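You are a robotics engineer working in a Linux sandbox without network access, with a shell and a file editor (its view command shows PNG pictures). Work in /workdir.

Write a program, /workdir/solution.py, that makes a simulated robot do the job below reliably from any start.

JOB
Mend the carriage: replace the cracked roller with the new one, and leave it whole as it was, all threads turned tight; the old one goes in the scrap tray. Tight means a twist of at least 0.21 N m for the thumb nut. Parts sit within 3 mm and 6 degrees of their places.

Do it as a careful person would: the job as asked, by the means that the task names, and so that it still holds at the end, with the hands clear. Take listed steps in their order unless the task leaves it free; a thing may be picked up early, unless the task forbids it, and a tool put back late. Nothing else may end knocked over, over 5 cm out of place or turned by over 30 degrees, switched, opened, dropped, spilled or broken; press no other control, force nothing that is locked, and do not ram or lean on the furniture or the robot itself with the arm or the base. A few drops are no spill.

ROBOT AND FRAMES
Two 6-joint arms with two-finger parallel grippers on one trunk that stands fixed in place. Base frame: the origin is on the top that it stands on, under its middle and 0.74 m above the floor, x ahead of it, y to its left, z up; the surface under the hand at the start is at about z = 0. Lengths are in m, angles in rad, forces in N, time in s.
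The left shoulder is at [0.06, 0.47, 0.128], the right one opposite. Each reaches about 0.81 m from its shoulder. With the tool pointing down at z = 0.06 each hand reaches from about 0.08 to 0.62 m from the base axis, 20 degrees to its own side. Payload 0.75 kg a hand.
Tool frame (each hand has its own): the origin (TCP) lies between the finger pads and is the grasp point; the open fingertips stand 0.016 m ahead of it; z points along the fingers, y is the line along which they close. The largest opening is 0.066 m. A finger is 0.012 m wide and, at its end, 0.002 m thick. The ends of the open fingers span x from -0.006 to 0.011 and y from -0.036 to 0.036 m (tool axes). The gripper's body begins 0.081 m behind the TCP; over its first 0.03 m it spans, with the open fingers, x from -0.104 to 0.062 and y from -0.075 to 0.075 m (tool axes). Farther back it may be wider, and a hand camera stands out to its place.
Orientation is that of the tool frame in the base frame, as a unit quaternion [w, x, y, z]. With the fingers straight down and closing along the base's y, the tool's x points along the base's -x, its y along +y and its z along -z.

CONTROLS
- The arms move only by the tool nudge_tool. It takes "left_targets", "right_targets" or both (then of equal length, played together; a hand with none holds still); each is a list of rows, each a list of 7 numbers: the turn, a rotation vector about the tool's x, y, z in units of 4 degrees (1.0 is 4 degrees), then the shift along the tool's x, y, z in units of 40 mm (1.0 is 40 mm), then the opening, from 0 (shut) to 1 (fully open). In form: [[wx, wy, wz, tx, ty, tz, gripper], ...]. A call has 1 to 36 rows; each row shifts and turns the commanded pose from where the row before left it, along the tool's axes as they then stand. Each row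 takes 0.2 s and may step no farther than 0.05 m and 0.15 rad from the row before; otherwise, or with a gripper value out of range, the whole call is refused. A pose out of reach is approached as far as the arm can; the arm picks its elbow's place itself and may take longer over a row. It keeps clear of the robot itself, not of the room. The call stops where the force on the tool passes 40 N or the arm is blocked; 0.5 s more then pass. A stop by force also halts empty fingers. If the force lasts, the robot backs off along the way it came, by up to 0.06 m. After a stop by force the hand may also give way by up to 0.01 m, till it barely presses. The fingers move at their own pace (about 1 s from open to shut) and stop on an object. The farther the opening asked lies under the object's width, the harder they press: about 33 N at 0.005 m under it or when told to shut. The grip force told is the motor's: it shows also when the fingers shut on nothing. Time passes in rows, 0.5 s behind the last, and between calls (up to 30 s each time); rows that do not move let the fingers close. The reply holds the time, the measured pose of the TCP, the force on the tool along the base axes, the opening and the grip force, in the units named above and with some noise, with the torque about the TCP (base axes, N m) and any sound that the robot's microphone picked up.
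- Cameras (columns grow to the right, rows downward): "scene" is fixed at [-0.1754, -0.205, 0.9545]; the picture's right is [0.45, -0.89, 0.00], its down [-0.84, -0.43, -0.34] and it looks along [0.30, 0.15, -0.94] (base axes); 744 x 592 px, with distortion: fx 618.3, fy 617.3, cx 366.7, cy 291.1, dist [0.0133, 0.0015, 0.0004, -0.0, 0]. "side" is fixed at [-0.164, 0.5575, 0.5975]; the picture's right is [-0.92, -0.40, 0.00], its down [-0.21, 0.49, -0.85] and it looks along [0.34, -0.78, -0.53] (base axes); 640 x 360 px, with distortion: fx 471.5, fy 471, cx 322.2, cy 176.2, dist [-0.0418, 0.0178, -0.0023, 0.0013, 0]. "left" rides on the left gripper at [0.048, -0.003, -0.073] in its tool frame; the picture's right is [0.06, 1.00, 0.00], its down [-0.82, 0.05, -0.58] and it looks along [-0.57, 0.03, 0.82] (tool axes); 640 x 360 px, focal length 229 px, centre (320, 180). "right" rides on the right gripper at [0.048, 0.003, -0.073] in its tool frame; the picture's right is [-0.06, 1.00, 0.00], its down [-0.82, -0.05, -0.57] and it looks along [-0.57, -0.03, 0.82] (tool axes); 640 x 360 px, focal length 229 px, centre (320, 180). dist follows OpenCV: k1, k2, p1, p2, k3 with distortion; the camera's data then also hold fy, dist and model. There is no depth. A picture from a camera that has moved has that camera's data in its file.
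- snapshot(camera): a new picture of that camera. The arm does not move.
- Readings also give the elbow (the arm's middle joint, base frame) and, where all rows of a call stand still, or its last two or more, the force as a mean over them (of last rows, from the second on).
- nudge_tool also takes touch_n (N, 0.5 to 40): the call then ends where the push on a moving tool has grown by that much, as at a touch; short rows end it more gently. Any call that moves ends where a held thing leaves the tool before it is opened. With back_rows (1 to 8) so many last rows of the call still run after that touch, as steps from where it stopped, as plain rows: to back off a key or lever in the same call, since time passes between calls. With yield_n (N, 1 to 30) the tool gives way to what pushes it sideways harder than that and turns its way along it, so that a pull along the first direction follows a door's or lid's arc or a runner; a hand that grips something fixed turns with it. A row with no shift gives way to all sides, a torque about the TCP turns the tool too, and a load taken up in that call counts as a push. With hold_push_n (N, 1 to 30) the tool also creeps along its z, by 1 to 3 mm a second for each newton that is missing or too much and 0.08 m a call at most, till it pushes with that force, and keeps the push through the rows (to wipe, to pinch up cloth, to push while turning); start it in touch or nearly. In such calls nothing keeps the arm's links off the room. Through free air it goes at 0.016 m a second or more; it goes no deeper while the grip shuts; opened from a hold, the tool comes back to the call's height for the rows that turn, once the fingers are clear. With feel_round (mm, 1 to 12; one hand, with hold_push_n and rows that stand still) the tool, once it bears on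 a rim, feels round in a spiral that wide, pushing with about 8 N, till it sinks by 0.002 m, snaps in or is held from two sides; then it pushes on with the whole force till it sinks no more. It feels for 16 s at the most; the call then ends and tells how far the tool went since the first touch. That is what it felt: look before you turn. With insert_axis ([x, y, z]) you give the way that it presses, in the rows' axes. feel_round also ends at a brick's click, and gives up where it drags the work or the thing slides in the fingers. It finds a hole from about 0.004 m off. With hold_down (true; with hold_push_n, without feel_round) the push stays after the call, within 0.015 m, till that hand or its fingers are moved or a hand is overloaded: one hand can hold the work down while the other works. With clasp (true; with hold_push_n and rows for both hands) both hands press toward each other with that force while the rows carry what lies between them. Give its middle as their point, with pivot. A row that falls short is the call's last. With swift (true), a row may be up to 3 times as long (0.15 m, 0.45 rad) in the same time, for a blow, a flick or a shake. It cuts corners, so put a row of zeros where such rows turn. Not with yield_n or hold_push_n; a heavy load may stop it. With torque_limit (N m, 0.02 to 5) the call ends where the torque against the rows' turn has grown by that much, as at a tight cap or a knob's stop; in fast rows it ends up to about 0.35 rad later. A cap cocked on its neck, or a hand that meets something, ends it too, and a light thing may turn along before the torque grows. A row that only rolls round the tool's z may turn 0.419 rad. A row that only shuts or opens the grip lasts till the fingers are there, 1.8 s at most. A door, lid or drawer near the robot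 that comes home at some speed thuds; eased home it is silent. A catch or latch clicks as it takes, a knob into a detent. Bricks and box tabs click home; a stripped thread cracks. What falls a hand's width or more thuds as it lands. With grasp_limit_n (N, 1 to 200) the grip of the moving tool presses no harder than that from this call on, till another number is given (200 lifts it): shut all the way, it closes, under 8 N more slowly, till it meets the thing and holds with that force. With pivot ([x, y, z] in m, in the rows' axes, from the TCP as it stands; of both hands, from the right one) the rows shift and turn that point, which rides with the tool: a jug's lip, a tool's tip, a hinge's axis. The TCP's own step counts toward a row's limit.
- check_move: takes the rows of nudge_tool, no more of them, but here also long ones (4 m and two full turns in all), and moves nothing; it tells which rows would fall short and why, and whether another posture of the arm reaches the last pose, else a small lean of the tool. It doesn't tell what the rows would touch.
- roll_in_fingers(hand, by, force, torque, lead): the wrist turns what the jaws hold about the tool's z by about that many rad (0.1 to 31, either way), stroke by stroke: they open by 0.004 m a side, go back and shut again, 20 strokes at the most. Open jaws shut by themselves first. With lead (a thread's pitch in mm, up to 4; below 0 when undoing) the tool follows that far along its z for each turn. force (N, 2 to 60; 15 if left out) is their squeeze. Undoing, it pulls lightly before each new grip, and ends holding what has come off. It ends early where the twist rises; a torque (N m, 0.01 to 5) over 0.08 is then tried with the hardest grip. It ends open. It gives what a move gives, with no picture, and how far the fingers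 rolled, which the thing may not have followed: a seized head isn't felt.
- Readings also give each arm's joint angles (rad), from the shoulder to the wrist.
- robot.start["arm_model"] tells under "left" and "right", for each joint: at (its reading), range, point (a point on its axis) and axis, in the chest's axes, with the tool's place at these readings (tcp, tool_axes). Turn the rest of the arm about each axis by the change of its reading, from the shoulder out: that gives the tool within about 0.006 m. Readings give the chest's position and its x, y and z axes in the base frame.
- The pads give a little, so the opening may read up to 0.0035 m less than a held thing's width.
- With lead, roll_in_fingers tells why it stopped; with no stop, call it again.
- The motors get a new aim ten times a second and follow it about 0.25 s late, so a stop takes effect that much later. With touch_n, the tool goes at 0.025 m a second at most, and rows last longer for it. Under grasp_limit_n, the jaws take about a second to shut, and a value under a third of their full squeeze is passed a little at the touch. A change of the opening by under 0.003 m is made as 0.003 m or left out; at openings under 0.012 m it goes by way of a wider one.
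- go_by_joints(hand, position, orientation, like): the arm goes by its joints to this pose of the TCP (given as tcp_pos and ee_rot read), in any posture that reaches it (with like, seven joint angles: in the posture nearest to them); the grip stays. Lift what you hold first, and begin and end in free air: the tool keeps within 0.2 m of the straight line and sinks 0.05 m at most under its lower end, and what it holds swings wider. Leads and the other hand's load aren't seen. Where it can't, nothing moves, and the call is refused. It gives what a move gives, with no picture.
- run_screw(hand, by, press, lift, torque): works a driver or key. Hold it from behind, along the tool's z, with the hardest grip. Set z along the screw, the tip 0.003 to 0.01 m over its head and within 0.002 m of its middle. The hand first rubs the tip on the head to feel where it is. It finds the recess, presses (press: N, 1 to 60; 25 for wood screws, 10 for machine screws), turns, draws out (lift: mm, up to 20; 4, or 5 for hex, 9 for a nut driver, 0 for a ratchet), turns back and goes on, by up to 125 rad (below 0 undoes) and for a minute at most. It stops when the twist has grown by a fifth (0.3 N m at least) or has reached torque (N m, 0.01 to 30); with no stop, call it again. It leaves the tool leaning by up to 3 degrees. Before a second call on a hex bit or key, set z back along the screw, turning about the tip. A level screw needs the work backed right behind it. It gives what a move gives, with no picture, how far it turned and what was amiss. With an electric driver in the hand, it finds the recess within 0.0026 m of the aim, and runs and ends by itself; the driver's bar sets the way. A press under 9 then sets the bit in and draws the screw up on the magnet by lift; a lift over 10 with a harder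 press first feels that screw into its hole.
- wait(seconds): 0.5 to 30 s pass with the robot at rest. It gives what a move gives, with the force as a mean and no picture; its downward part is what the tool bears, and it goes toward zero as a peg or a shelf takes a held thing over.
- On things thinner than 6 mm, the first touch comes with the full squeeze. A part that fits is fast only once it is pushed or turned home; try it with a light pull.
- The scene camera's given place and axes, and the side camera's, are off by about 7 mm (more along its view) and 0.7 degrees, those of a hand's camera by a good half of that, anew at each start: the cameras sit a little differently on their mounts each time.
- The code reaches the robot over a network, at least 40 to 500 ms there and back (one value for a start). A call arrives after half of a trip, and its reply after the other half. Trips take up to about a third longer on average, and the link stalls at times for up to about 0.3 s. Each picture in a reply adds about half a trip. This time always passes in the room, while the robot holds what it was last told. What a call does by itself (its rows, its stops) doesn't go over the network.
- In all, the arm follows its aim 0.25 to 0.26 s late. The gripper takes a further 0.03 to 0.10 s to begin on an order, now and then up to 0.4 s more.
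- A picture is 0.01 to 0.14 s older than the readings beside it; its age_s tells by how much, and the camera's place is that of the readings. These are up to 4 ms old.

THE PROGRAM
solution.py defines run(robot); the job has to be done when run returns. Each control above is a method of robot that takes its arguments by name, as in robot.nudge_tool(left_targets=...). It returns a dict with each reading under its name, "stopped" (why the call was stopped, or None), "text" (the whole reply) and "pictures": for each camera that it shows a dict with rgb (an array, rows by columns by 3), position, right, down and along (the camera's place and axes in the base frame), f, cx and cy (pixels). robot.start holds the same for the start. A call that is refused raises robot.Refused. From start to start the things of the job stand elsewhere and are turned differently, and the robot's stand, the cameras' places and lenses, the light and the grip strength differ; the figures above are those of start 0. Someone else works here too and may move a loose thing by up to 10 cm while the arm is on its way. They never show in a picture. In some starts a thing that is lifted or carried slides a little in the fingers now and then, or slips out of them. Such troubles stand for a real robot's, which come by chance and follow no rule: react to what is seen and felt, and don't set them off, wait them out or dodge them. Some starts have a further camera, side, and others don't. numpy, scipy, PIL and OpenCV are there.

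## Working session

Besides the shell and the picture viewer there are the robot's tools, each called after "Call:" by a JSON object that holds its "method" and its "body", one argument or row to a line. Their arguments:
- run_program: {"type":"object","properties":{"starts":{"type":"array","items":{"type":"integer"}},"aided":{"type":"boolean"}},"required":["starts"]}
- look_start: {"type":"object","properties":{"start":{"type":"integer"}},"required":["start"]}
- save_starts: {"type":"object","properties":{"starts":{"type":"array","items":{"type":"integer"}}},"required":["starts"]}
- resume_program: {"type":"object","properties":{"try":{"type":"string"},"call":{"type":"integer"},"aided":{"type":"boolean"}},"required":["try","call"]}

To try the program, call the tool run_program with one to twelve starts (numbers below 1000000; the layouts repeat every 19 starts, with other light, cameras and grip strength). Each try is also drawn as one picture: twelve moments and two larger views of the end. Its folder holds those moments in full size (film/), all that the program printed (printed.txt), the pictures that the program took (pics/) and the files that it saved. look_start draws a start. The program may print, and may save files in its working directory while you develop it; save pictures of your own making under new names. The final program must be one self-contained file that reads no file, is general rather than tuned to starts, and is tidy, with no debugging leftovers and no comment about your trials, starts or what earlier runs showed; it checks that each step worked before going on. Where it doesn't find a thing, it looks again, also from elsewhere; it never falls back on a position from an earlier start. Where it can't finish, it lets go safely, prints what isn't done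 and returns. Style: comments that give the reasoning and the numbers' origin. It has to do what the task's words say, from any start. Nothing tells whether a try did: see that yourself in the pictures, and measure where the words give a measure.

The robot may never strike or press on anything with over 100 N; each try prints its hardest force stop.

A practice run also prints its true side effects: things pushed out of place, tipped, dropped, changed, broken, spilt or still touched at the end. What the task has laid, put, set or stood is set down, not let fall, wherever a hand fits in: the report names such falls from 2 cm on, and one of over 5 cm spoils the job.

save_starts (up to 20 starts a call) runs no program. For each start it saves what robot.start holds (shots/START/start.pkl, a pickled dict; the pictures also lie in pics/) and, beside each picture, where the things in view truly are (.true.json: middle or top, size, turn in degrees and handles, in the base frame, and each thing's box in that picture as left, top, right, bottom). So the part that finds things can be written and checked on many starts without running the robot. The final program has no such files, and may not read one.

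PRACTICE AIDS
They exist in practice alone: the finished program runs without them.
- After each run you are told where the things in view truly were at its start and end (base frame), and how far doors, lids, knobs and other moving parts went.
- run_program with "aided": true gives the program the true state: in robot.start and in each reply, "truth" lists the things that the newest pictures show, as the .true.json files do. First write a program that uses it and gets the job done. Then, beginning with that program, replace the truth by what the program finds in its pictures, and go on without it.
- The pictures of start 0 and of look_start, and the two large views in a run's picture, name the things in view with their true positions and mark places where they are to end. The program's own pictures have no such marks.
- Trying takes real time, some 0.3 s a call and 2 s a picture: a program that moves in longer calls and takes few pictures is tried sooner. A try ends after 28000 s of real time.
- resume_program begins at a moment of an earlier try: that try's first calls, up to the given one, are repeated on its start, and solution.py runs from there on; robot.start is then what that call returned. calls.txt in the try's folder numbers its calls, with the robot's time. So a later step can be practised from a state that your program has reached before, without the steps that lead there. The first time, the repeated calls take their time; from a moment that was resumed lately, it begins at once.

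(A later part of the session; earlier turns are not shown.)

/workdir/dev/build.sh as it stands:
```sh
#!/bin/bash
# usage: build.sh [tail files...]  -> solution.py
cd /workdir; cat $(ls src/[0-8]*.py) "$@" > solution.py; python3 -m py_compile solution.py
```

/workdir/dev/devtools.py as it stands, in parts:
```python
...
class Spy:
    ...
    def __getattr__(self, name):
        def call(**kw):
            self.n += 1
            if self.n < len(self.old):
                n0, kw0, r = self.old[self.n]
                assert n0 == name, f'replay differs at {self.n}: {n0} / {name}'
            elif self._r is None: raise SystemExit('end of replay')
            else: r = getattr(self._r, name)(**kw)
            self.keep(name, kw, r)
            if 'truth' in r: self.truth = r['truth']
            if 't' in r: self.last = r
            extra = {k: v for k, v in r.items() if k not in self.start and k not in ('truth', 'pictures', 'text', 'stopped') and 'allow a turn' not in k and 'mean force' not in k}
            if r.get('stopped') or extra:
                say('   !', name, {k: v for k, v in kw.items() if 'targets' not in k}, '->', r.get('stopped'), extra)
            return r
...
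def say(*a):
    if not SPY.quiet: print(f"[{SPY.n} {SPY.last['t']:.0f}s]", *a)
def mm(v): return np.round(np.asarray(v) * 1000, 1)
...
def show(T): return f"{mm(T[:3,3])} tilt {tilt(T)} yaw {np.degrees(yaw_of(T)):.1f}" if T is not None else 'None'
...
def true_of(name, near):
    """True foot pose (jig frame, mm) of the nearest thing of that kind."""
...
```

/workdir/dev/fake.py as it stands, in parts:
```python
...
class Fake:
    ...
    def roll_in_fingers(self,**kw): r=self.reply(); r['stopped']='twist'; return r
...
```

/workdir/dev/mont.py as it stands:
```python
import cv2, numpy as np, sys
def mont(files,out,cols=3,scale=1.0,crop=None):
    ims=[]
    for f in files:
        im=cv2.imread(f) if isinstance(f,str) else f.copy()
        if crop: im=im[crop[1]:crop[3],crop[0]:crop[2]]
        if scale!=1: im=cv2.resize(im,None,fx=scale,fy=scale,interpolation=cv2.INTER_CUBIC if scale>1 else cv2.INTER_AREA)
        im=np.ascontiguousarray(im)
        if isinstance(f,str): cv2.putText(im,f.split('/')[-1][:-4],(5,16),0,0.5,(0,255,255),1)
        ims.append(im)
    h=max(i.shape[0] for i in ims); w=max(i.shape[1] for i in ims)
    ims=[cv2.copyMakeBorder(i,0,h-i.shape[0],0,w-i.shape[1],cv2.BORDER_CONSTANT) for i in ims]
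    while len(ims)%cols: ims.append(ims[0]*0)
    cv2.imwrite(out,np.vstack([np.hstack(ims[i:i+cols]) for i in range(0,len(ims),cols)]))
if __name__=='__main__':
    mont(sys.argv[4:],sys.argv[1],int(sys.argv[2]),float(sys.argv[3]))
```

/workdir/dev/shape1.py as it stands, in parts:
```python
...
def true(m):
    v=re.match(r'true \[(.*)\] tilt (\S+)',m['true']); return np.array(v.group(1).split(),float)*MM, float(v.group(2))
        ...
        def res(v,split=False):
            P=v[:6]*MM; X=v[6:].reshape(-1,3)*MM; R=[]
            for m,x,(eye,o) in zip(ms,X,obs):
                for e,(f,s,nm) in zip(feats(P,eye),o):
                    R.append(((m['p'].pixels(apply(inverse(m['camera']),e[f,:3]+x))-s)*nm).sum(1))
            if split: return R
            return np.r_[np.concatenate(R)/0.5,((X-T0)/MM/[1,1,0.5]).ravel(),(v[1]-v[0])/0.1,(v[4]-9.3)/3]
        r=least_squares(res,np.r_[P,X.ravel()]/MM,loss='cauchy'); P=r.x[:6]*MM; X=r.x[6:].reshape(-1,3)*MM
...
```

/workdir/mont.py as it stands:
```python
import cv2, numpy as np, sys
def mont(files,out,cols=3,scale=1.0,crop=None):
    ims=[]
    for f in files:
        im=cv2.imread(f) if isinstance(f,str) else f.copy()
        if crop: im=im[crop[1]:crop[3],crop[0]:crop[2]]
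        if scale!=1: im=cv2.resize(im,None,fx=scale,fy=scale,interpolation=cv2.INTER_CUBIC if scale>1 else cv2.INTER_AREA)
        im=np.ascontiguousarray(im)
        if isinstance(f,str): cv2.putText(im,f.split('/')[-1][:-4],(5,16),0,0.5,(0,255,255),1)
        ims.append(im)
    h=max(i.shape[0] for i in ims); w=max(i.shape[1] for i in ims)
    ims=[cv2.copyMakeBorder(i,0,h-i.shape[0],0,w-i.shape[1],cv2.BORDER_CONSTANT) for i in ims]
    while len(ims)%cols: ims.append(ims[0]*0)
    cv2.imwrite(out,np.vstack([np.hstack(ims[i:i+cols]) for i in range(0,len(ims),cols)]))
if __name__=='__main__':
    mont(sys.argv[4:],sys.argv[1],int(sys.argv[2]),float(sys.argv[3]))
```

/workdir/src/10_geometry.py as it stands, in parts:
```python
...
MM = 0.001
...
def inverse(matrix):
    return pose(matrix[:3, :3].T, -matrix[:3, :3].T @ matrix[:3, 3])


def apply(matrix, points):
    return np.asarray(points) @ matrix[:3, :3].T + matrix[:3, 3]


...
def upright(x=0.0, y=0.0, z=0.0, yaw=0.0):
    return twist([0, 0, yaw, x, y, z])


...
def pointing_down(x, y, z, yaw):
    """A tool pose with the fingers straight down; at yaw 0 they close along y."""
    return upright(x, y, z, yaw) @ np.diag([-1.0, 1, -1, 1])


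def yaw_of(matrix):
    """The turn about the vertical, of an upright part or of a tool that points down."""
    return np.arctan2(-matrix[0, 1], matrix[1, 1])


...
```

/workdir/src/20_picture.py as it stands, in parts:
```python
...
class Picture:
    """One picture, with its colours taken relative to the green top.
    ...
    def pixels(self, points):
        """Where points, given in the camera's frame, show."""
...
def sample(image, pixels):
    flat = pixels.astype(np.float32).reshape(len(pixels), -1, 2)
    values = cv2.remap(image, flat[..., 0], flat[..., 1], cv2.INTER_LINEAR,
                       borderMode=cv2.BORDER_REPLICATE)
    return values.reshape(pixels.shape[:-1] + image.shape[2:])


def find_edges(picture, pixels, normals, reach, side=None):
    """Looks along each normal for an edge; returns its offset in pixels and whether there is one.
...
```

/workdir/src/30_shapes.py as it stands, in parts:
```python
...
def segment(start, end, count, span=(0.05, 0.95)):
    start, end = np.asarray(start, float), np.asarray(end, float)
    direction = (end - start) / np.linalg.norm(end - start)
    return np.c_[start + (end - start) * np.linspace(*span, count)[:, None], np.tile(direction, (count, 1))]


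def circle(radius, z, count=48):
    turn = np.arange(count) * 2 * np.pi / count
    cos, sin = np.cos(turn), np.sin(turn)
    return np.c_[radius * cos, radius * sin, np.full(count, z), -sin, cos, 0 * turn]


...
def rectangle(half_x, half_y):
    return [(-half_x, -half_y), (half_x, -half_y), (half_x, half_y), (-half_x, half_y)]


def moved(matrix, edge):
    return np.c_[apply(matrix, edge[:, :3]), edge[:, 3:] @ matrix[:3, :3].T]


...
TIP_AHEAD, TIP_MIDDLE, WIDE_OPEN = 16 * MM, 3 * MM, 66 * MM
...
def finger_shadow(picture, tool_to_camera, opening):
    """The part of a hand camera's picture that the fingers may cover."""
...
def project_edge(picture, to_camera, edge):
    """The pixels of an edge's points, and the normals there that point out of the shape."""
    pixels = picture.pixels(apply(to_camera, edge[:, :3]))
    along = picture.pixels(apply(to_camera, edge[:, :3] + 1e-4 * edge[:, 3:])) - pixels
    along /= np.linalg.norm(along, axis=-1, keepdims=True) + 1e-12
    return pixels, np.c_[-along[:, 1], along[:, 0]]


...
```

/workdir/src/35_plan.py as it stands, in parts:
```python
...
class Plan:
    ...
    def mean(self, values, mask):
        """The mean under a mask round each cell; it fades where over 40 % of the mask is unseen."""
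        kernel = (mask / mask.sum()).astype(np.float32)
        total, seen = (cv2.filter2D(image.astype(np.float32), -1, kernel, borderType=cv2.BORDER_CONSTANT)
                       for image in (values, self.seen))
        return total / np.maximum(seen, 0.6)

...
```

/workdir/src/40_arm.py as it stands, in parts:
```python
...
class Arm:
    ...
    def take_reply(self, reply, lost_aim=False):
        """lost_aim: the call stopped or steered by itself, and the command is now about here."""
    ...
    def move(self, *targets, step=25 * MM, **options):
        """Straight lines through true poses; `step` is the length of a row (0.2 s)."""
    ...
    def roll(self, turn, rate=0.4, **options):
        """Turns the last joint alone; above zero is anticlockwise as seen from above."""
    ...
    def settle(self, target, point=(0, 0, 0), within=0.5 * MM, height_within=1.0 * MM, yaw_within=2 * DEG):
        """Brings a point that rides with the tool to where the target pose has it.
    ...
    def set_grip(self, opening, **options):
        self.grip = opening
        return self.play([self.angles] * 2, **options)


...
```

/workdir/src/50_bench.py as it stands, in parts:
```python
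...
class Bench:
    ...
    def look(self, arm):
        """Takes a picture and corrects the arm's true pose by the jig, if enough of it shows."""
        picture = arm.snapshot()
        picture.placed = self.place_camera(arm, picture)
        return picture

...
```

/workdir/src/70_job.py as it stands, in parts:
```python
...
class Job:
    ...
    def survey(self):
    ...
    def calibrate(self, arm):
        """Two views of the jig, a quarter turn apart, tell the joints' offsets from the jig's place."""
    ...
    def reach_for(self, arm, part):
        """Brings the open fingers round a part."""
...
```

```bash
cd /workdir; cat > dev/rep.py <<'EOF'
import pickle,cv2,numpy as np,sys
sys.path.insert(0,'/workdir')
from mont import mont
def load(run):
    R=[]
    with open(f'/workdir/runs/{run}/replies.pkl','rb') as f:
        try:
            while 1: R.append(pickle.load(f))
        except EOFError: pass
    return R
def im(R,n,g=0.7):
    p=list(R[n][2]['pictures'].values())[0]['rgb']; return (255*(p[...,::-1]/255.)**g).astype(np.uint8)
EOF
python3 - <<'EOF'
from dev.rep import *
R=load('007_start0')
mont([im(R,71)[250:360,260:380],im(R,9)[200:310,260:380],im(R,305)[180:290,260:380],im(R,303)[100:210,260:380],im(R,347)[250:360,260:380],im(R,185)[60:170,220:340]],'view/a.png',3,4)
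EOF
```

```text
(no output)
```

View /workdir/view/a.png

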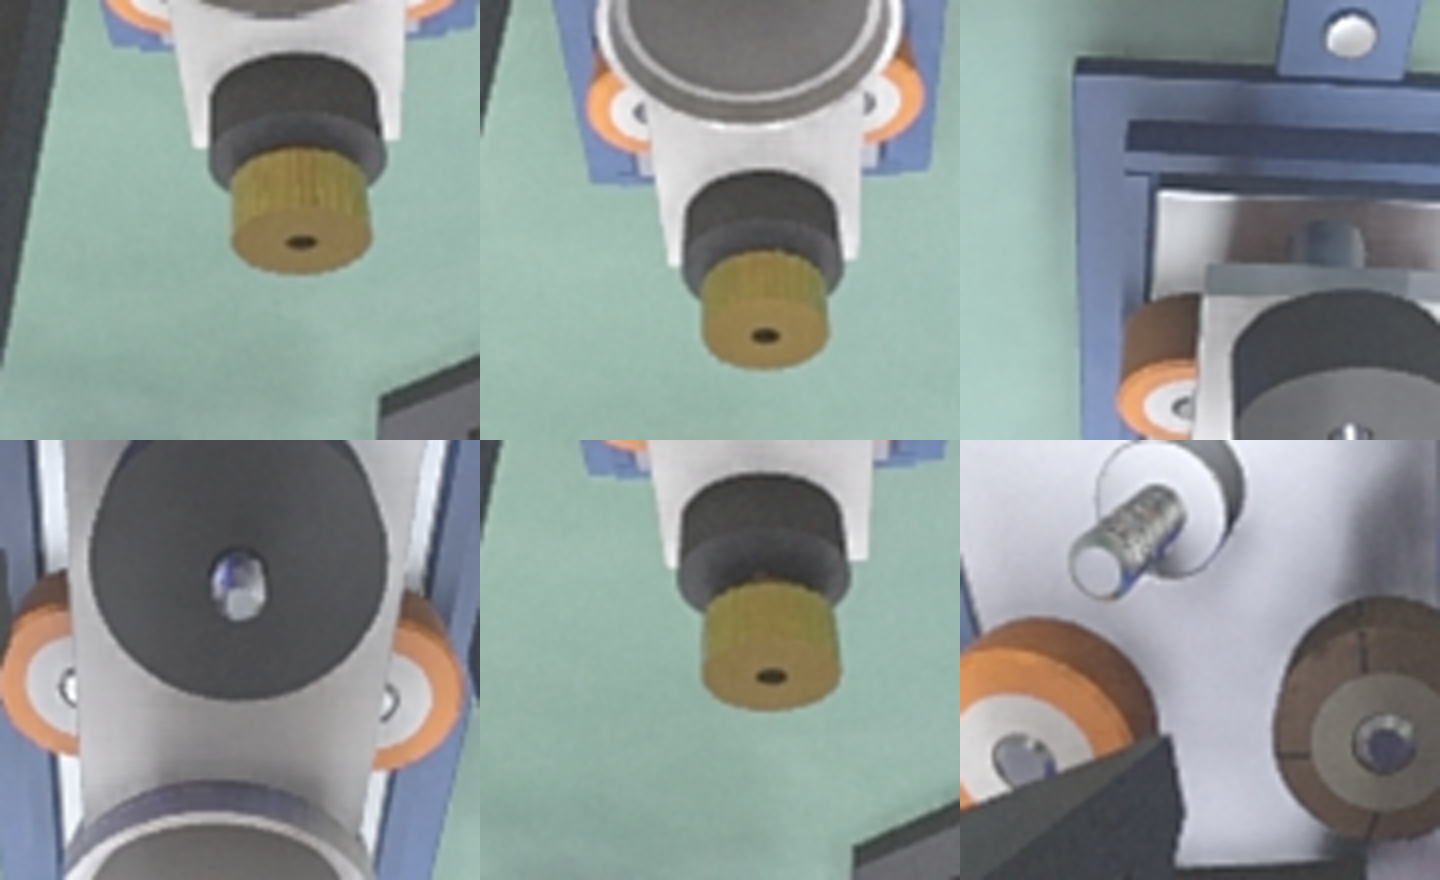

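```bash
cd /workdir; sed -i 's/(v\[1\]-v\[0\])\/0.1/np.full(200,(v[1]-v[0])\/0.1)/' dev/shape1.py; python3 dev/shape1.py 007_start0 007_start14 007_start3 007_start7; cd runs/007_start0; python3 ../../mont.py ../../view/a.png 2 0.6 v236.jpg v243.jpg v251.jpg v168.jpg
```

```text
nut 23 rim r, foot r, foot z, bore, hub, height [13.98 13.98  3.88  3.29  9.3  15.35] rms [0.29, 0.37, 0.14, 0.42] mean [-0.01, 0.01, 0.01, -0.02]
  vs truth [-0.   0.1 -0. ] [0.3 0.5 0.3]
buffer 35 rim r, foot r, foot z, bore, hub, height [18.9  18.89 -1.14  3.58  9.3  13.42] rms [0.3, 0.25, 0.21, 0.39] mean [0.0, 0.08, -0.01, -0.26]
  vs truth [0.1 0.1 0.1] [0.4 0.6 0.5]
roller 12 rim r, foot r, foot z, bore, hub, height [15.01 15.01 -0.15  4.28  9.66 16.23] rms [0.23, 0.16, 0.12, 0.11] mean [0.03, -0.01, 0.02, -0.0]
  vs truth [ 0.1 -0.  -0. ] [0.4 0.4 0.2]
```

View /workdir/view/a.png

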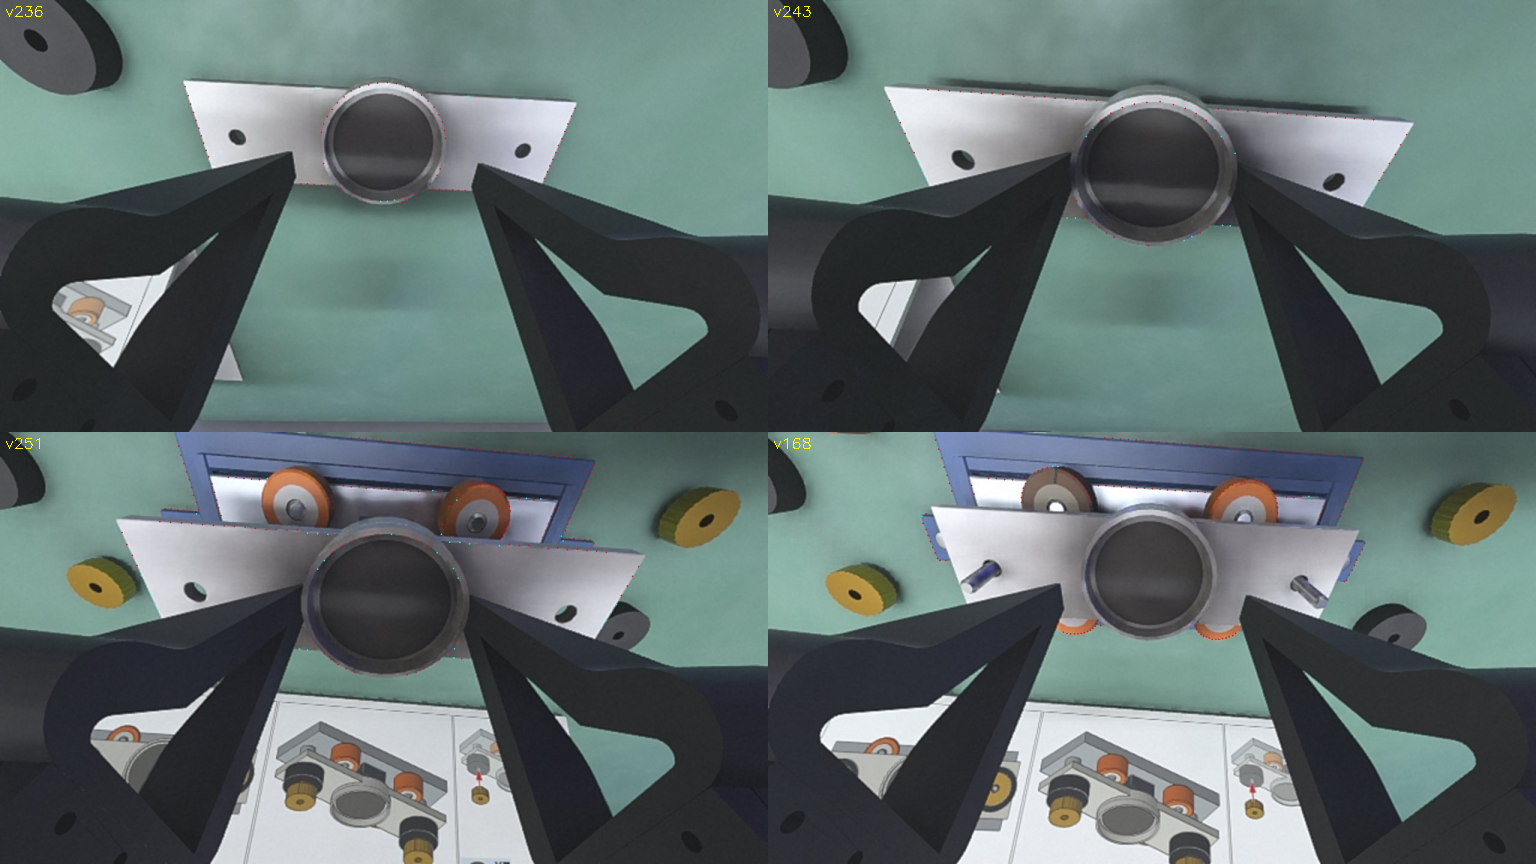

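```bash
cd /workdir; ls runs/007_start3/film; tail -3 runs/007_start3/calls.txt | cut -c1-600; python3 - <<'EOF'
from dev.rep import *
for r in ('007_start3','007_start7'):
    R=load(r); x=R[-1]
    print(x[2]['text'][:900]); print(np.round(np.array([v for k,v in x[1].items() if 'targets' in k][0])[:,3:6]*40).T)
EOF
```

```text
00_0s.png
01_23s.png
02_48s.png
03_69s.png
04_92s.png
05_113s.png
06_146s.png
07_173s.png
08_210s.png
09_248s.png
10_311s.png
11_350s.png
144 346.4 s nudge_tool
145 346.8 s snapshot
146 349.5 s nudge_tool
t: 349.5
left_tcp_pos: [0.1585, 0.2169, 0.0662]
left_ee_rot: [0.007, 0.717, 0.696, 0.011]
left_contact_force: [1.1, -1.2, 1.4]
left_torque: [0.01, 0.01, -0.05]
left_opening: 0.0
left_grasp_force: 23.2
left_joint angles: [1.22, -0.124, 0.0, 2.285, -0.033, 0.977, -0.363]
left_elbow: [0.0678, 0.449, 0.433]
right_tcp_pos: [0.2333, -0.4114, 0.2231]
right_ee_rot: [-0.016, -0.273, 0.961, 0.048]
right_contact_force: [-0.5, 0.0, -0.3]
right_torque: [-0.02, -0.04, -0.04]
right_opening: 0.0512
right_grasp_force: 0.1
right_joint angles: [0.223, -0.565, 0.0, 2.107, 0.094, 1.637, -0.325]
right_elbow: [-0.0479, -0.494, 0.4129]
left joints allow a turn about the tool's z of: [2.618, -3.316]
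chest position: [0.0001, 0.0002, 0.128]
chest axes: [[1.0, 0.0, 0.0], [0.0, 1.0, 0.0], [0.0, 0.0, 1.0]]
stopped in row 7 (left hand): the held thing left the tool; the commanded pose is now the measured one
[[  1.  27.  23.  23.  23.   1.  -0.  -0.  -0.  -0.]
 [  3. -10.  -8.  -8.  -8.  -2.  -0.  -0.  -0.  -0.]
 [ -5.   4.  -0.  -0.  -0.  25.  20.  12.   6.   2.]]
t: 230.6
left_tcp_pos: [0.2358, 0.4213, 0.2195]
left_ee_rot: [0.004, 0.295, 0.955, -0.007]
left_contact_force: [0.4, 0.4, 0.0]
left_torque: [-0.02, -0.01, 0.0]
left_opening: 0.066
left_grasp_force: 0.0
left_joint angles: [0.255, -0.597, 0.0, 2.135, 0.014, 1.595, -0.344]
left_elbow: [-0.0549, 0.5001, 0.4101]
right_tcp_pos: [0.2278, -0.0957, 0.0404]
right_ee_rot: [-0.018, 0.914, -0.406, -0.014]
right_contact_force: [0.1, 0.8, 0.9]
right_torque: [-0.05, 0.02, 0.03]
right_opening: 0.0
right_grasp_force: 24.3
right_joint angles: [1.134, 0.305, 0.0, 1.812, 0.035, 0.99, -1.19]
right_elbow: [0.1221, -0.3369, 0.396]
right joints allow a turn about the tool's z of: [4.189, -1.745]
chest position: [0.0002, 0.0001, 0.1279]
chest axes: [[1.0, 0.0, 0.0], [0.0, 1.0, 0.0], [0.0, 0.0, 1.0]]
stopped in row 13 (right hand): the held thing left the tool; the commanded pose is now the measured one
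[[ -1.  16.  13.  13.  13.  13.  13.  13.  13.   2.   1.   1.   0.   0.]
 [  2. -10.  -5.  -3.  -2.  -1.   0.   2.   3.   2.  -0.  -0.   0.   0.]
 [ -8.   3.  -1.  -1.  -1.  -1.  -1.  -1.  -1.  29.  20.  12.   6.   2.]]
```

View /workdir/runs/007_start3/film.png

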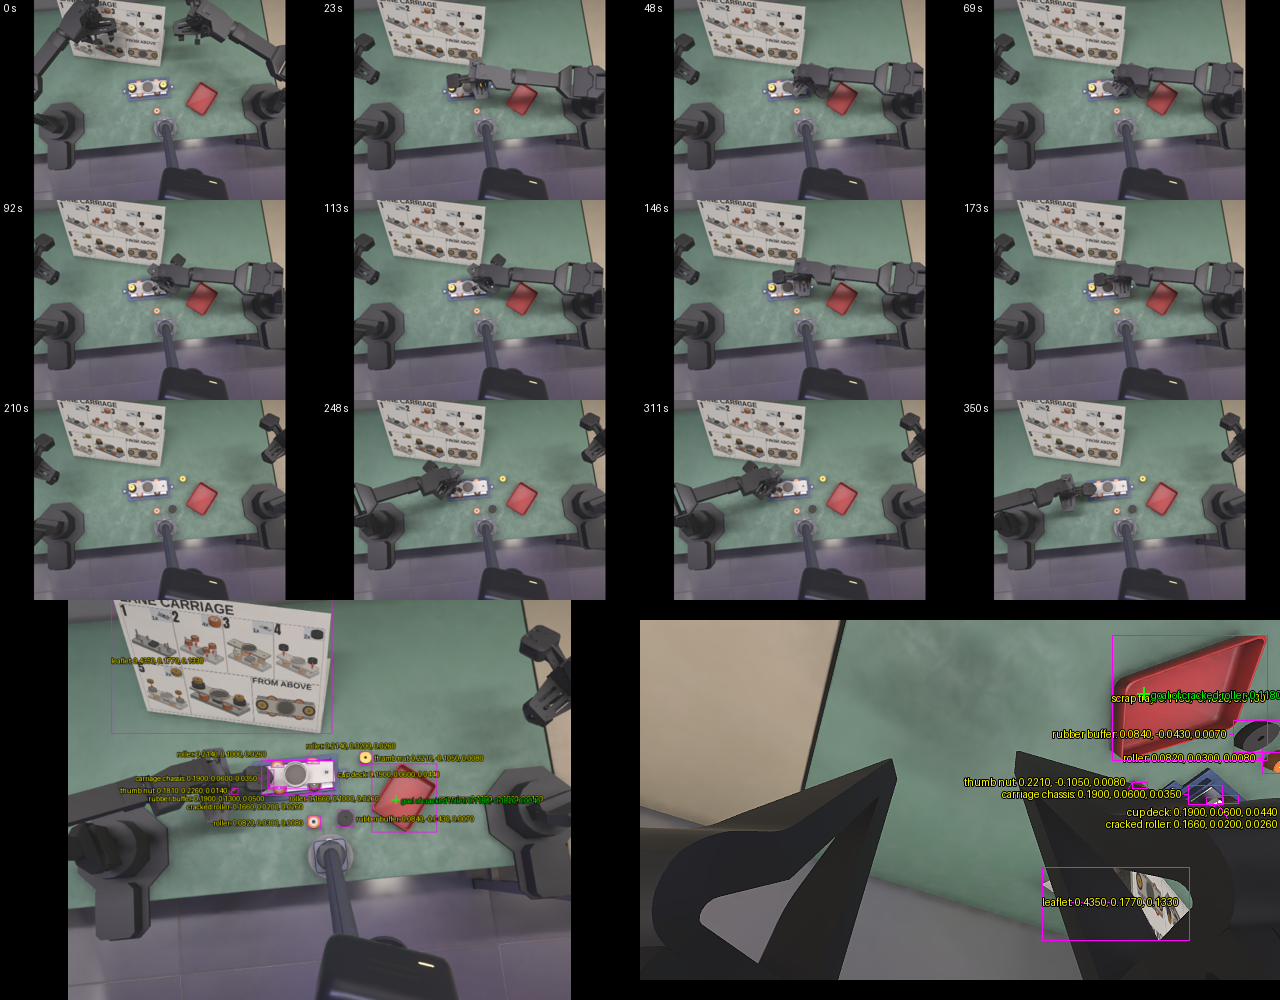

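```bash
cd /workdir; cat > dev/shape2.py <<'EOF'
exec(open('/workdir/dev/shape1.py').read().split('for key,sh')[0])
ms=[m for m in M if 'deck' in m['name'] and true(m)[1]<=0]
X=[]
for m in ms:
    m['p']=Picture(m['data']); m['p'].hidden=finger_shadow(m['p'],inverse(inverse(m['tool'])@m['camera']),m['opening']); X.append([*true(m)[0],yaw_of(m['pose'])])
X=np.array(X); T0=X.copy()
P=np.array([23.9,86.9,7,4,70,22.5,13,24.5,16])*MM
def feats(P):
    c=rectangle(P[0],P[1]); F=[segment((*a,P[2]),(*b,P[2]),n) for a,b,n in zip(c,c[1:]+c[:1],(10,30,10,30))]
    F=[e[np.hypot(e[:,0],e[:,1])>0.04] for e in F]
    F+=[moved(upright(0,s*P[4]),circle(P[3],P[2],16)) for s in (1,-1)]
    return F+[circle(P[5],P[6]),circle(P[7],P[8])]
keep=[np.ones(len(e),bool) for e in feats(P)]
for reach in (4,3,2,2):
    obs=[]
    for m,x in zip(ms,X):
        o=[]
        for e in feats(P):
            px,nm=project_edge(m['p'],inverse(m['camera'])@upright(*x),e); off,f=find_edges(m['p'],px,nm,reach)
            f&=sample(m['p'].hidden,px)<0.1
            o.append((f,(px+nm*off[:,None])[f],nm[f]))
        obs.append(o)
    def res(v,split=False):
        P=v[:9]*MM; X=v[9:].reshape(-1,4)*MM; R=[]
        for m,x,o in zip(ms,X,obs):
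            for e,(f,s,nm) in zip(feats(P),o):
                R.append(((m['p'].pixels(apply(inverse(m['camera'])@upright(*x),e[f,:3]))-s)*nm).sum(1))
        if split: return R
        return np.r_[np.concatenate(R)/0.5,((X-T0)/MM/[1,1,0.5,100]).ravel(),np.full(30,v[4]-70)/0.1]
    r=least_squares(res,np.r_[P,X.ravel()]/MM,loss='cauchy'); P=r.x[:9]*MM; X=r.x[9:].reshape(-1,4)*MM
R=res(r.x,True)
print(len(ms),mm(P*10)/10,[round(float(np.median(abs(np.concatenate(R[k::8])))),2) for k in range(8)],mm((X-T0).mean(0)),mm((X-T0).std(0)))
m=ms[2]; im=cv2.resize(m['p'].rgb[...,::-1],None,fx=4,fy=4,interpolation=cv2.INTER_CUBIC).clip(0,255).astype(np.uint8).copy()
for e in feats(P):
    for u in m['p'].pixels(apply(inverse(m['camera'])@upright(*X[2]),e[:,:3])): cv2.circle(im,tuple(np.round(u*4+1.5).astype(int)),1,(0,0,255),-1)
cv2.imwrite('/workdir/view/a.png',im[200:900,500:2000])
EOF
python3 dev/shape2.py 007_start0 007_start14
cat > dev/exp3.py <<'EOF'
def run(robot):
    spy = Spy(robot); job = Job(spy); job.survey(); arm = job.arms[-1]; bench = job.bench; nut = bench.nuts[-1]
    global TIP_MIDDLE; TIP_MIDDLE = 0
    job.calibrate(arm); job.reach_for(arm, nut)
    def steps(turn, n, tag):
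        out = []
        for k in range(n):
            r = Arm_roll(arm, turn)
            out.append(f"{np.degrees(yaw_of(arm.tool)):.0f}:{arm.torque[2]:.2f}")
            if r['stopped'] or 'crack' in r['text']: out.append(str(r['stopped'])); break
        bench.look(arm)
        say(tag, ' '.join(out), true_of('nut', arm.tool))
    steps(0.08, 5, 'air'); steps(-0.08, 5, 'air')
    arm.set_grip(0.0); steps(0.05, 16, 'undo'); steps(0.3, 4, 'undo'); steps(-0.3, 3, 'redo'); steps(-0.06, 20, 'redo')
    arm.set_grip(0.042); arm.roll(-1.0)
    r = spy.roll_in_fingers(hand='right', by=3, force=15, lead=1.0, torque=0.3); arm.take_reply(r, True); bench.look(arm); say(true_of('nut', arm.tool), show(arm.tool), arm.opening)
    arm.grip = 0.042; arm.move(pointing_down(0, -0.07, 0.076, 2.0)); arm.settle(pointing_down(0, -0.07, 0.076, 2.0), within=0.001)
    arm.set_grip(0.0); steps(-0.1, 25, 'force')
    arm.set_grip(0.042)
EOF
sed -i 's/^wrap(Arm, .roll., /Arm_roll = Arm.roll\n&/' dev/devtools.py; sed -i "s/'text', 'stopped')/'text', 'stopped', 'taken')/" dev/devtools.py; dev/build.sh dev/devtools.py dev/exp3.py
```

```text
9 [23.88 86.91  7.27  3.93 70.   23.9  10.89 24.08 12.94] [0.19, 0.16, 0.39, 0.15, 0.19, 0.13, 0.12, 0.7] [-0.2  0.2 -0.1 -0.1] [0.4 0.4 0.4 0.9]
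```

View /workdir/view/a.png

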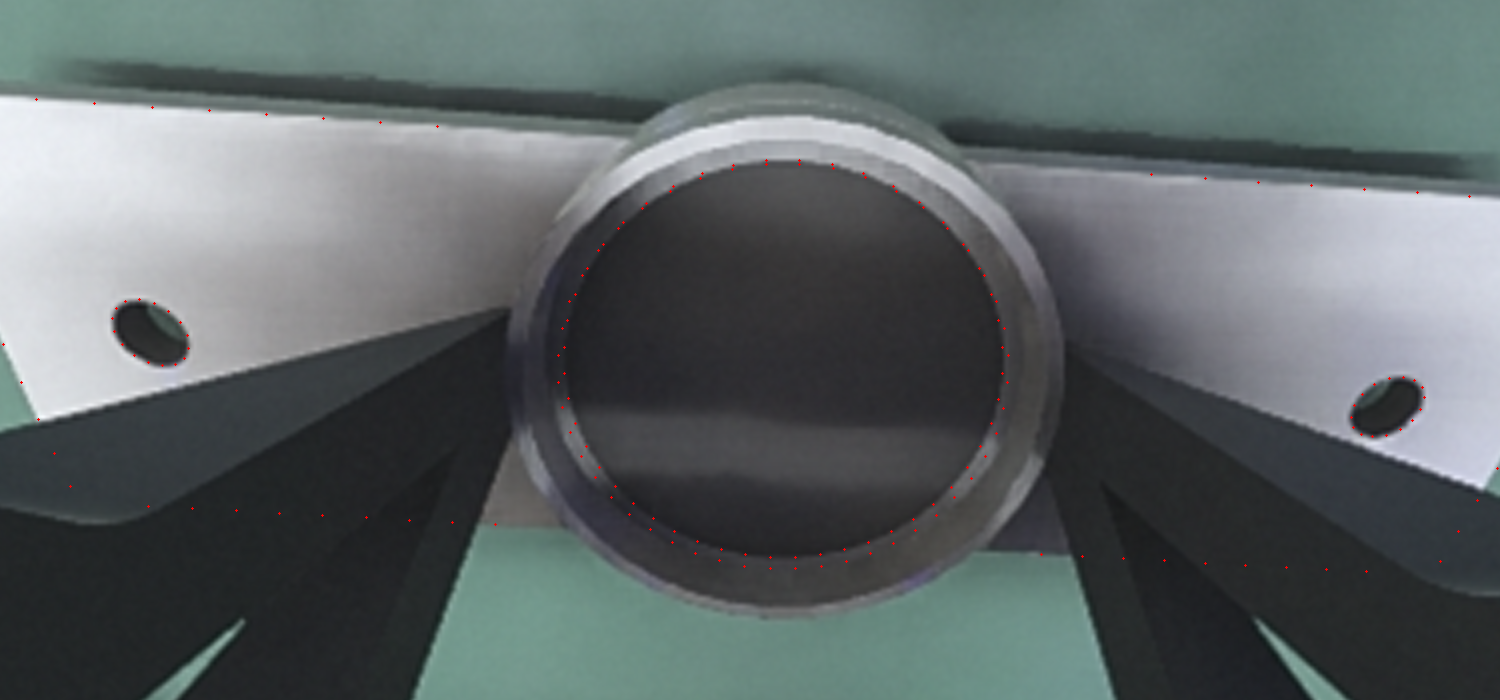

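Call:
{"method": "run_program", "body": {
  "starts": [0,5],
  "aided": true
}}

```text
start 0: the program ran to its end; ended at 175 s after 110 calls; force stops 0; side effects: none; picture: runs/008_start0/film.png
truly, at the start (base frame, m): roller middle [0.166, 0.1, 0.026], turned -90.0 degrees; roller middle [0.214, 0.1, 0.026], turned -90.0 degrees; roller middle [0.13, -0.077, 0.008], turned -24.0 degrees; roller middle [0.214, 0.02, 0.026], turned -90.0 degrees; cup deck middle [0.19, 0.06, 0.044], turned -90.0 degrees; rubber buffer middle [0.19, 0.13, 0.05], turned -90.0 degrees; rubber buffer middle [0.19, -0.01, 0.05], turned -90.0 degrees; thumb nut middle [0.19, 0.13, 0.065], turned -90.0 degrees; thumb nut middle [0.19, -0.01, 0.065], turned -90.0 degrees; cracked roller middle [0.166, 0.02, 0.026], turned -90.0 degrees; w scrap top [0.105, -0.311, 0.004], turned -115.0 degrees; leaflet middle [0.416, 0.025, 0.133], turned -94.0 degrees; carriage chassis middle [0.19, 0.06, 0.035], turned -90.0 degrees; scrap tray middle [0.105, -0.311, 0.013], turned -115.0 degrees
truly, at the end (base frame, m): roller middle [0.167, 0.1, 0.026], turned -91.0 degrees; roller middle [0.215, 0.1, 0.026], turned -90.0 degrees; roller middle [0.13, -0.077, 0.008], turned -24.0 degrees; roller middle [0.215, 0.02, 0.026], turned -90.0 degrees; cup deck middle [0.19, 0.06, 0.044], turned -90.0 degrees; rubber buffer middle [0.19, 0.13, 0.05], turned -90.0 degrees; rubber buffer middle [0.19, -0.01, 0.05], turned -90.0 degrees; thumb nut middle [0.19, 0.13, 0.065], turned -90.0 degrees; thumb nut middle [0.19, -0.01, 0.065], turned 178.0 degrees; cracked roller middle [0.167, 0.021, 0.026], turned -91.0 degrees; w scrap top [0.105, -0.311, 0.004], turned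 -115.0 degrees; carriage chassis middle [0.19, 0.06, 0.035], turned -90.0 degrees; leaflet middle [0.416, 0.025, 0.133], turned -94.0 degrees; scrap tray middle [0.105, -0.311, 0.013], turned -115.0 degrees
09 132:-0.04 135:-0.06 true [  0. -70.  57.] tilt 0 yaw 45.0
[51 84s]     look right [ -0.7 -70.6  78.7] tilt [ 0.3 -0.1] yaw -156.0 | ok 78 0.90 innov 0.14 [-0.1 -0.5  0.2] chassis [ 0.  -0.2] 0.24
[51 84s] undo 153:-0.04 169:-0.08 -174:-0.05 -156:-0.07 true [  0. -70.  57.] tilt 0 yaw 114.0
[55 88s]     look right [ -0.5 -69.8  78.9] tilt [ 0.2 -0.4] yaw 153.3 | ok 154 0.93 innov 0.04 [ 0.1 -0.1 -0.1] chassis [ 0.2 -0.1] 0.17
[55 88s] redo -172:0.06 170:0.07 153:0.06 true [  1. -70.  57.] tilt 0 yaw 63.0
[76 111s]     look right [  0.3 -69.7  78.8] tilt [ 0.  -0.5] yaw 84.4 | ok 93 0.89 innov 0.06 [0.2 0.1 0.2] chassis [0.1 0. ] -0.06
[76 111s] redo 150:0.07 146:0.07 143:0.05 140:0.04 136:0.11 133:0.04 129:0.08 126:0.06 122:0.05 119:0.06 116:0.05 112:0.09 109:0.05 105:0.05 102:0.03 98:0.06 95:0.09 91:0.05 88:0.10 85:0.06 true [  1. -70.  57.] tilt 0 yaw -6.0
[77 113s]     grip 42.0 0.1 N [ -0.8 -70.2  78.8] tilt [ 0.2 -0.3] yaw 84.2 F [ 0.2 -1.2 -0.7]
[78 114s]     roll -1.00 [ -0.  -69.3  79. ] tilt [ 0.  -0.5] yaw 27.4 F [-0.7  1.4 -0.4] T [ 0.04 -0.04  0.01] true [  0. -70.  57.] tilt 0 yaw -6.0
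[79 134s]    ! roll_in_fingers {'hand': 'right', 'by': 3, 'force': 15, 'lead': 1.0, 'torque': 0.3} -> None {'fingers rolled': 3.002, 'strokes': 3}
[80 134s]     look right [  5.8 -70.6  77.8] tilt [-0.1 -0.4] yaw -24.6 | ok 68 0.88 innov 0.12 [ 0.1 -0.2  0.1] chassis [-0.   0.2] -0.26
[80 134s] true [  0. -70.  57.] tilt 0 yaw -33.0 [  5.8 -70.6  77.8] tilt [-0.1 -0.4] yaw -24.6 0.0425
[84 145s]     settle True in 3 off [ 0.4  0.4 -0.6] tilt [-1.   0.3]
[85 146s]     grip 27.0 33.1 N [ -0.1 -69.8  75.4] tilt [-0.9  0.4] yaw 115.5 F [-0.8 -3.   0. ]
[108 173s]    ! nudge_tool {} -> stopped in row 1 (right hand): the held thing left the tool; the commanded pose is now the measured one {'stopped in row 1 (right hand)': 'the held thing left the tool; the commanded pose is now the measured one'}
[109 173s]     look right [-19.9 -66.1  75.9] tilt [0.1 0.4] yaw -14.1 | ok 118 0.93 innov 0.07 [ 0.3  0.  -0.1] chassis [0.2 0.2] -0.09
[109 173s] force 110:0.18 105:0.20 100:0.46 94:0.45 88:0.29 83:0.48 77:0.45 71:0.21 65:0.11 60:0.52 53:0.18 48:0.52 42:0.48 37:0.48 31:0.39 25:0.37 20:0.39 14:0.41 9:0.71 2:0.05 -4:0.16 -8:0.48 -14:0.00 stopped in row 1 (right hand): the held thing left the tool; the commanded pose is now the measured one true [  0. -70.  57.] tilt 0 yaw 268.0
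[110 175s]     grip 41.5 0.0 N [-19.5 -66.4  76. ] tilt [-0.   0.6] yaw -14.1 F [-0.8 -0.9 -0.5]

start 5: the program ran to its end; ended at 180 s after 116 calls; force stops 0; side effects: none; picture: runs/008_start5/film.png
truly, at the start (base frame, m): roller middle [0.166, 0.05, 0.026], turned -90.0 degrees; roller middle [0.214, 0.05, 0.026], turned -90.0 degrees; roller middle [0.173, -0.246, 0.008], turned -166.0 degrees; roller middle [0.214, -0.03, 0.026], turned -90.0 degrees; cup deck middle [0.19, 0.01, 0.044], turned -90.0 degrees; rubber buffer middle [0.19, 0.08, 0.05], turned -90.0 degrees; rubber buffer middle [0.19, -0.06, 0.05], turned -90.0 degrees; thumb nut middle [0.19, 0.08, 0.065], turned -90.0 degrees; thumb nut middle [0.19, -0.06, 0.065], turned -90.0 degrees; cracked roller middle [0.166, -0.03, 0.026], turned -90.0 degrees; w scrap top [0.256, -0.372, 0.004], turned -90.0 degrees; leaflet middle [0.389, -0.004, 0.133], turned -79.0 degrees; carriage chassis middle [0.19, 0.01, 0.035], turned -90.0 degrees; scrap tray middle [0.256, -0.372, 0.013], turned -90.0 degrees; green measure body middle [0.28, -0.775, 0.048], turned -102.0 degrees
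truly, at the end (base frame, m): roller middle [0.167, 0.05, 0.026], turned -90.0 degrees; roller middle [0.214, 0.05, 0.026], turned -90.0 degrees; roller middle [0.173, -0.246, 0.008], turned -166.0 degrees; roller middle [0.215, -0.03, 0.026], turned -90.0 degrees; cup deck middle [0.191, 0.01, 0.044], turned -90.0 degrees; rubber buffer middle [0.19, 0.08, 0.05], turned -90.0 degrees; rubber buffer middle [0.191, -0.06, 0.05], turned -90.0 degrees; thumb nut middle [0.191, 0.08, 0.065], turned -90.0 degrees; thumb nut middle [0.19, -0.06, 0.065], turned -179.0 degrees; cracked roller middle [0.167, -0.03, 0.026], turned -90.0 degrees; w scrap top [0.256, -0.372, 0.004], turned -90.0 degrees; carriage chassis middle [0.19, 0.01, 0.035], turned -90.0 degrees; leaflet middle [0.389, -0.004, 0.133], turned -79.0 degrees; scrap tray middle [0.256, -0.372, 0.013], turned -90.0 degrees
 2.  0.8]
[48 73s]     look right [ -0.4 -70.4  78.3] tilt [ 0.7 -0.6] yaw 135.1 | ok 114 0.91 innov 0.10 [-0.1 -0.2 -0.2] chassis [-0.  -0.2] -0.06
[48 73s] undo 92:-0.06 94:-0.14 97:-0.12 100:-0.07 103:-0.13 106:-0.09 109:-0.06 112:-0.02 114:-0.07 118:-0.04 121:-0.08 123:-0.06 126:-0.08 129:-0.03 132:-0.07 135:-0.03 true [  0. -70.  57.] tilt 0 yaw 45.0
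[53 77s]     look right [ -0.4 -70.8  78.1] tilt [ 0.6 -0.2] yaw -156.1 | ok 60 0.85 innov 0.24 [0.3 0.1 0.2] chassis [-0.2 -0.6] 0.01
[53 77s] undo 152:-0.04 169:-0.03 -174:-0.01 -157:-0.05 true [  0. -71.  57.] tilt 0 yaw 114.0
[57 80s]     look right [ -0.4 -70.4  78.4] tilt [ 0.6 -0.4] yaw 152.7 | ok 143 0.93 innov 0.06 [ 0.2 -0.2  0.1] chassis [-0.1 -0.4] -0.03
[57 80s] redo -172:0.05 170:0.04 153:0.01 true [  0. -70.  57.] tilt 0 yaw 63.0
[78 100s]     look right [  0.2 -70.1  78.7] tilt [ 0.5 -0.6] yaw 84.2 | ok 92 0.96 innov 0.05 [ 0.1 -0.1  0.3] chassis [-0.2 -0.2] -0.16
[78 100s] redo 149:0.07 146:0.06 143:0.09 139:0.04 136:0.11 132:0.05 129:0.05 125:0.07 122:0.09 119:0.09 115:0.06 111:0.05 108:0.08 105:0.10 102:0.09 98:0.07 95:0.09 91:0.05 88:0.06 84:0.09 true [  0. -70.  57.] tilt 1 yaw -5.0
[79 102s]     grip 41.9 0.0 N [ -0.9 -71.   78.5] tilt [ 0.8 -0.3] yaw 84.0 F [ 0.2 -0.2 -1.6]
[80 103s]     roll -1.00 [  0.1 -70.1  78.9] tilt [ 0.6 -0.6] yaw 27.2 F [0.2 0.8 0.3] T [-0.09 -0.01  0.02] true [  0. -70.  57.] tilt 0 yaw -5.0
[81 140s]    ! roll_in_fingers {'hand': 'right', 'by': 3, 'force': 15, 'lead': 1.0, 'torque': 0.3} -> the twist at the wrist rose to the torque asked for {'fingers rolled': 2.147, 'strokes': 4}
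[82 140s]     look right [ -3.2 -69.   76.2] tilt [1.1 0.1] yaw -1.7 | ok 120 0.92 innov 0.07 [ 0.2  0.  -0.1] chassis [0.5 0.6] 0.05
[82 140s] true [  0. -70.  57.] tilt 0 yaw -28.0 [ -3.2 -69.   76.2] tilt [1.1 0.1] yaw -1.7 0.0659
[88 152s]     settle True in 5 off [-0.1  0.3  0.6] tilt [ 0.3 -0.2]
[89 154s]     grip 26.6 32.7 N [ -0.1 -69.6  76.6] tilt [ 0.3 -0.2] yaw 114.2 F [-1.  -2.3  1.2]
[115 178s]     look right [-10.4 -64.2  76.9] tilt [ 1.  -0.2] yaw -27.6 | ok 60 0.81 innov 0.11 [0.3 0.1 0. ] chassis [0.6 0. ] 0.06
[115 178s] force 109:0.24 104:0.41 98:0.53 93:0.47 86:0.16 81:0.22 74:0.29 70:0.51 64:0.50 58:0.47 52:0.49 47:0.49 41:0.38 35:0.35 30:0.40 24:0.43 18:0.62 12:0.23 7:0.55 1:0.24 -5:0.35 -9:0.90 -17:-0.04 -22:0.18 -28:0.41 true [  1. -70.  57.] tilt 0 yaw -89.0
[116 180s]     grip 42.2 0.3 N [  1.1 -68.6  76.6] tilt [ 0.5 -0. ] yaw -29.4 F [ 0.1 -0.1  0.4]
```

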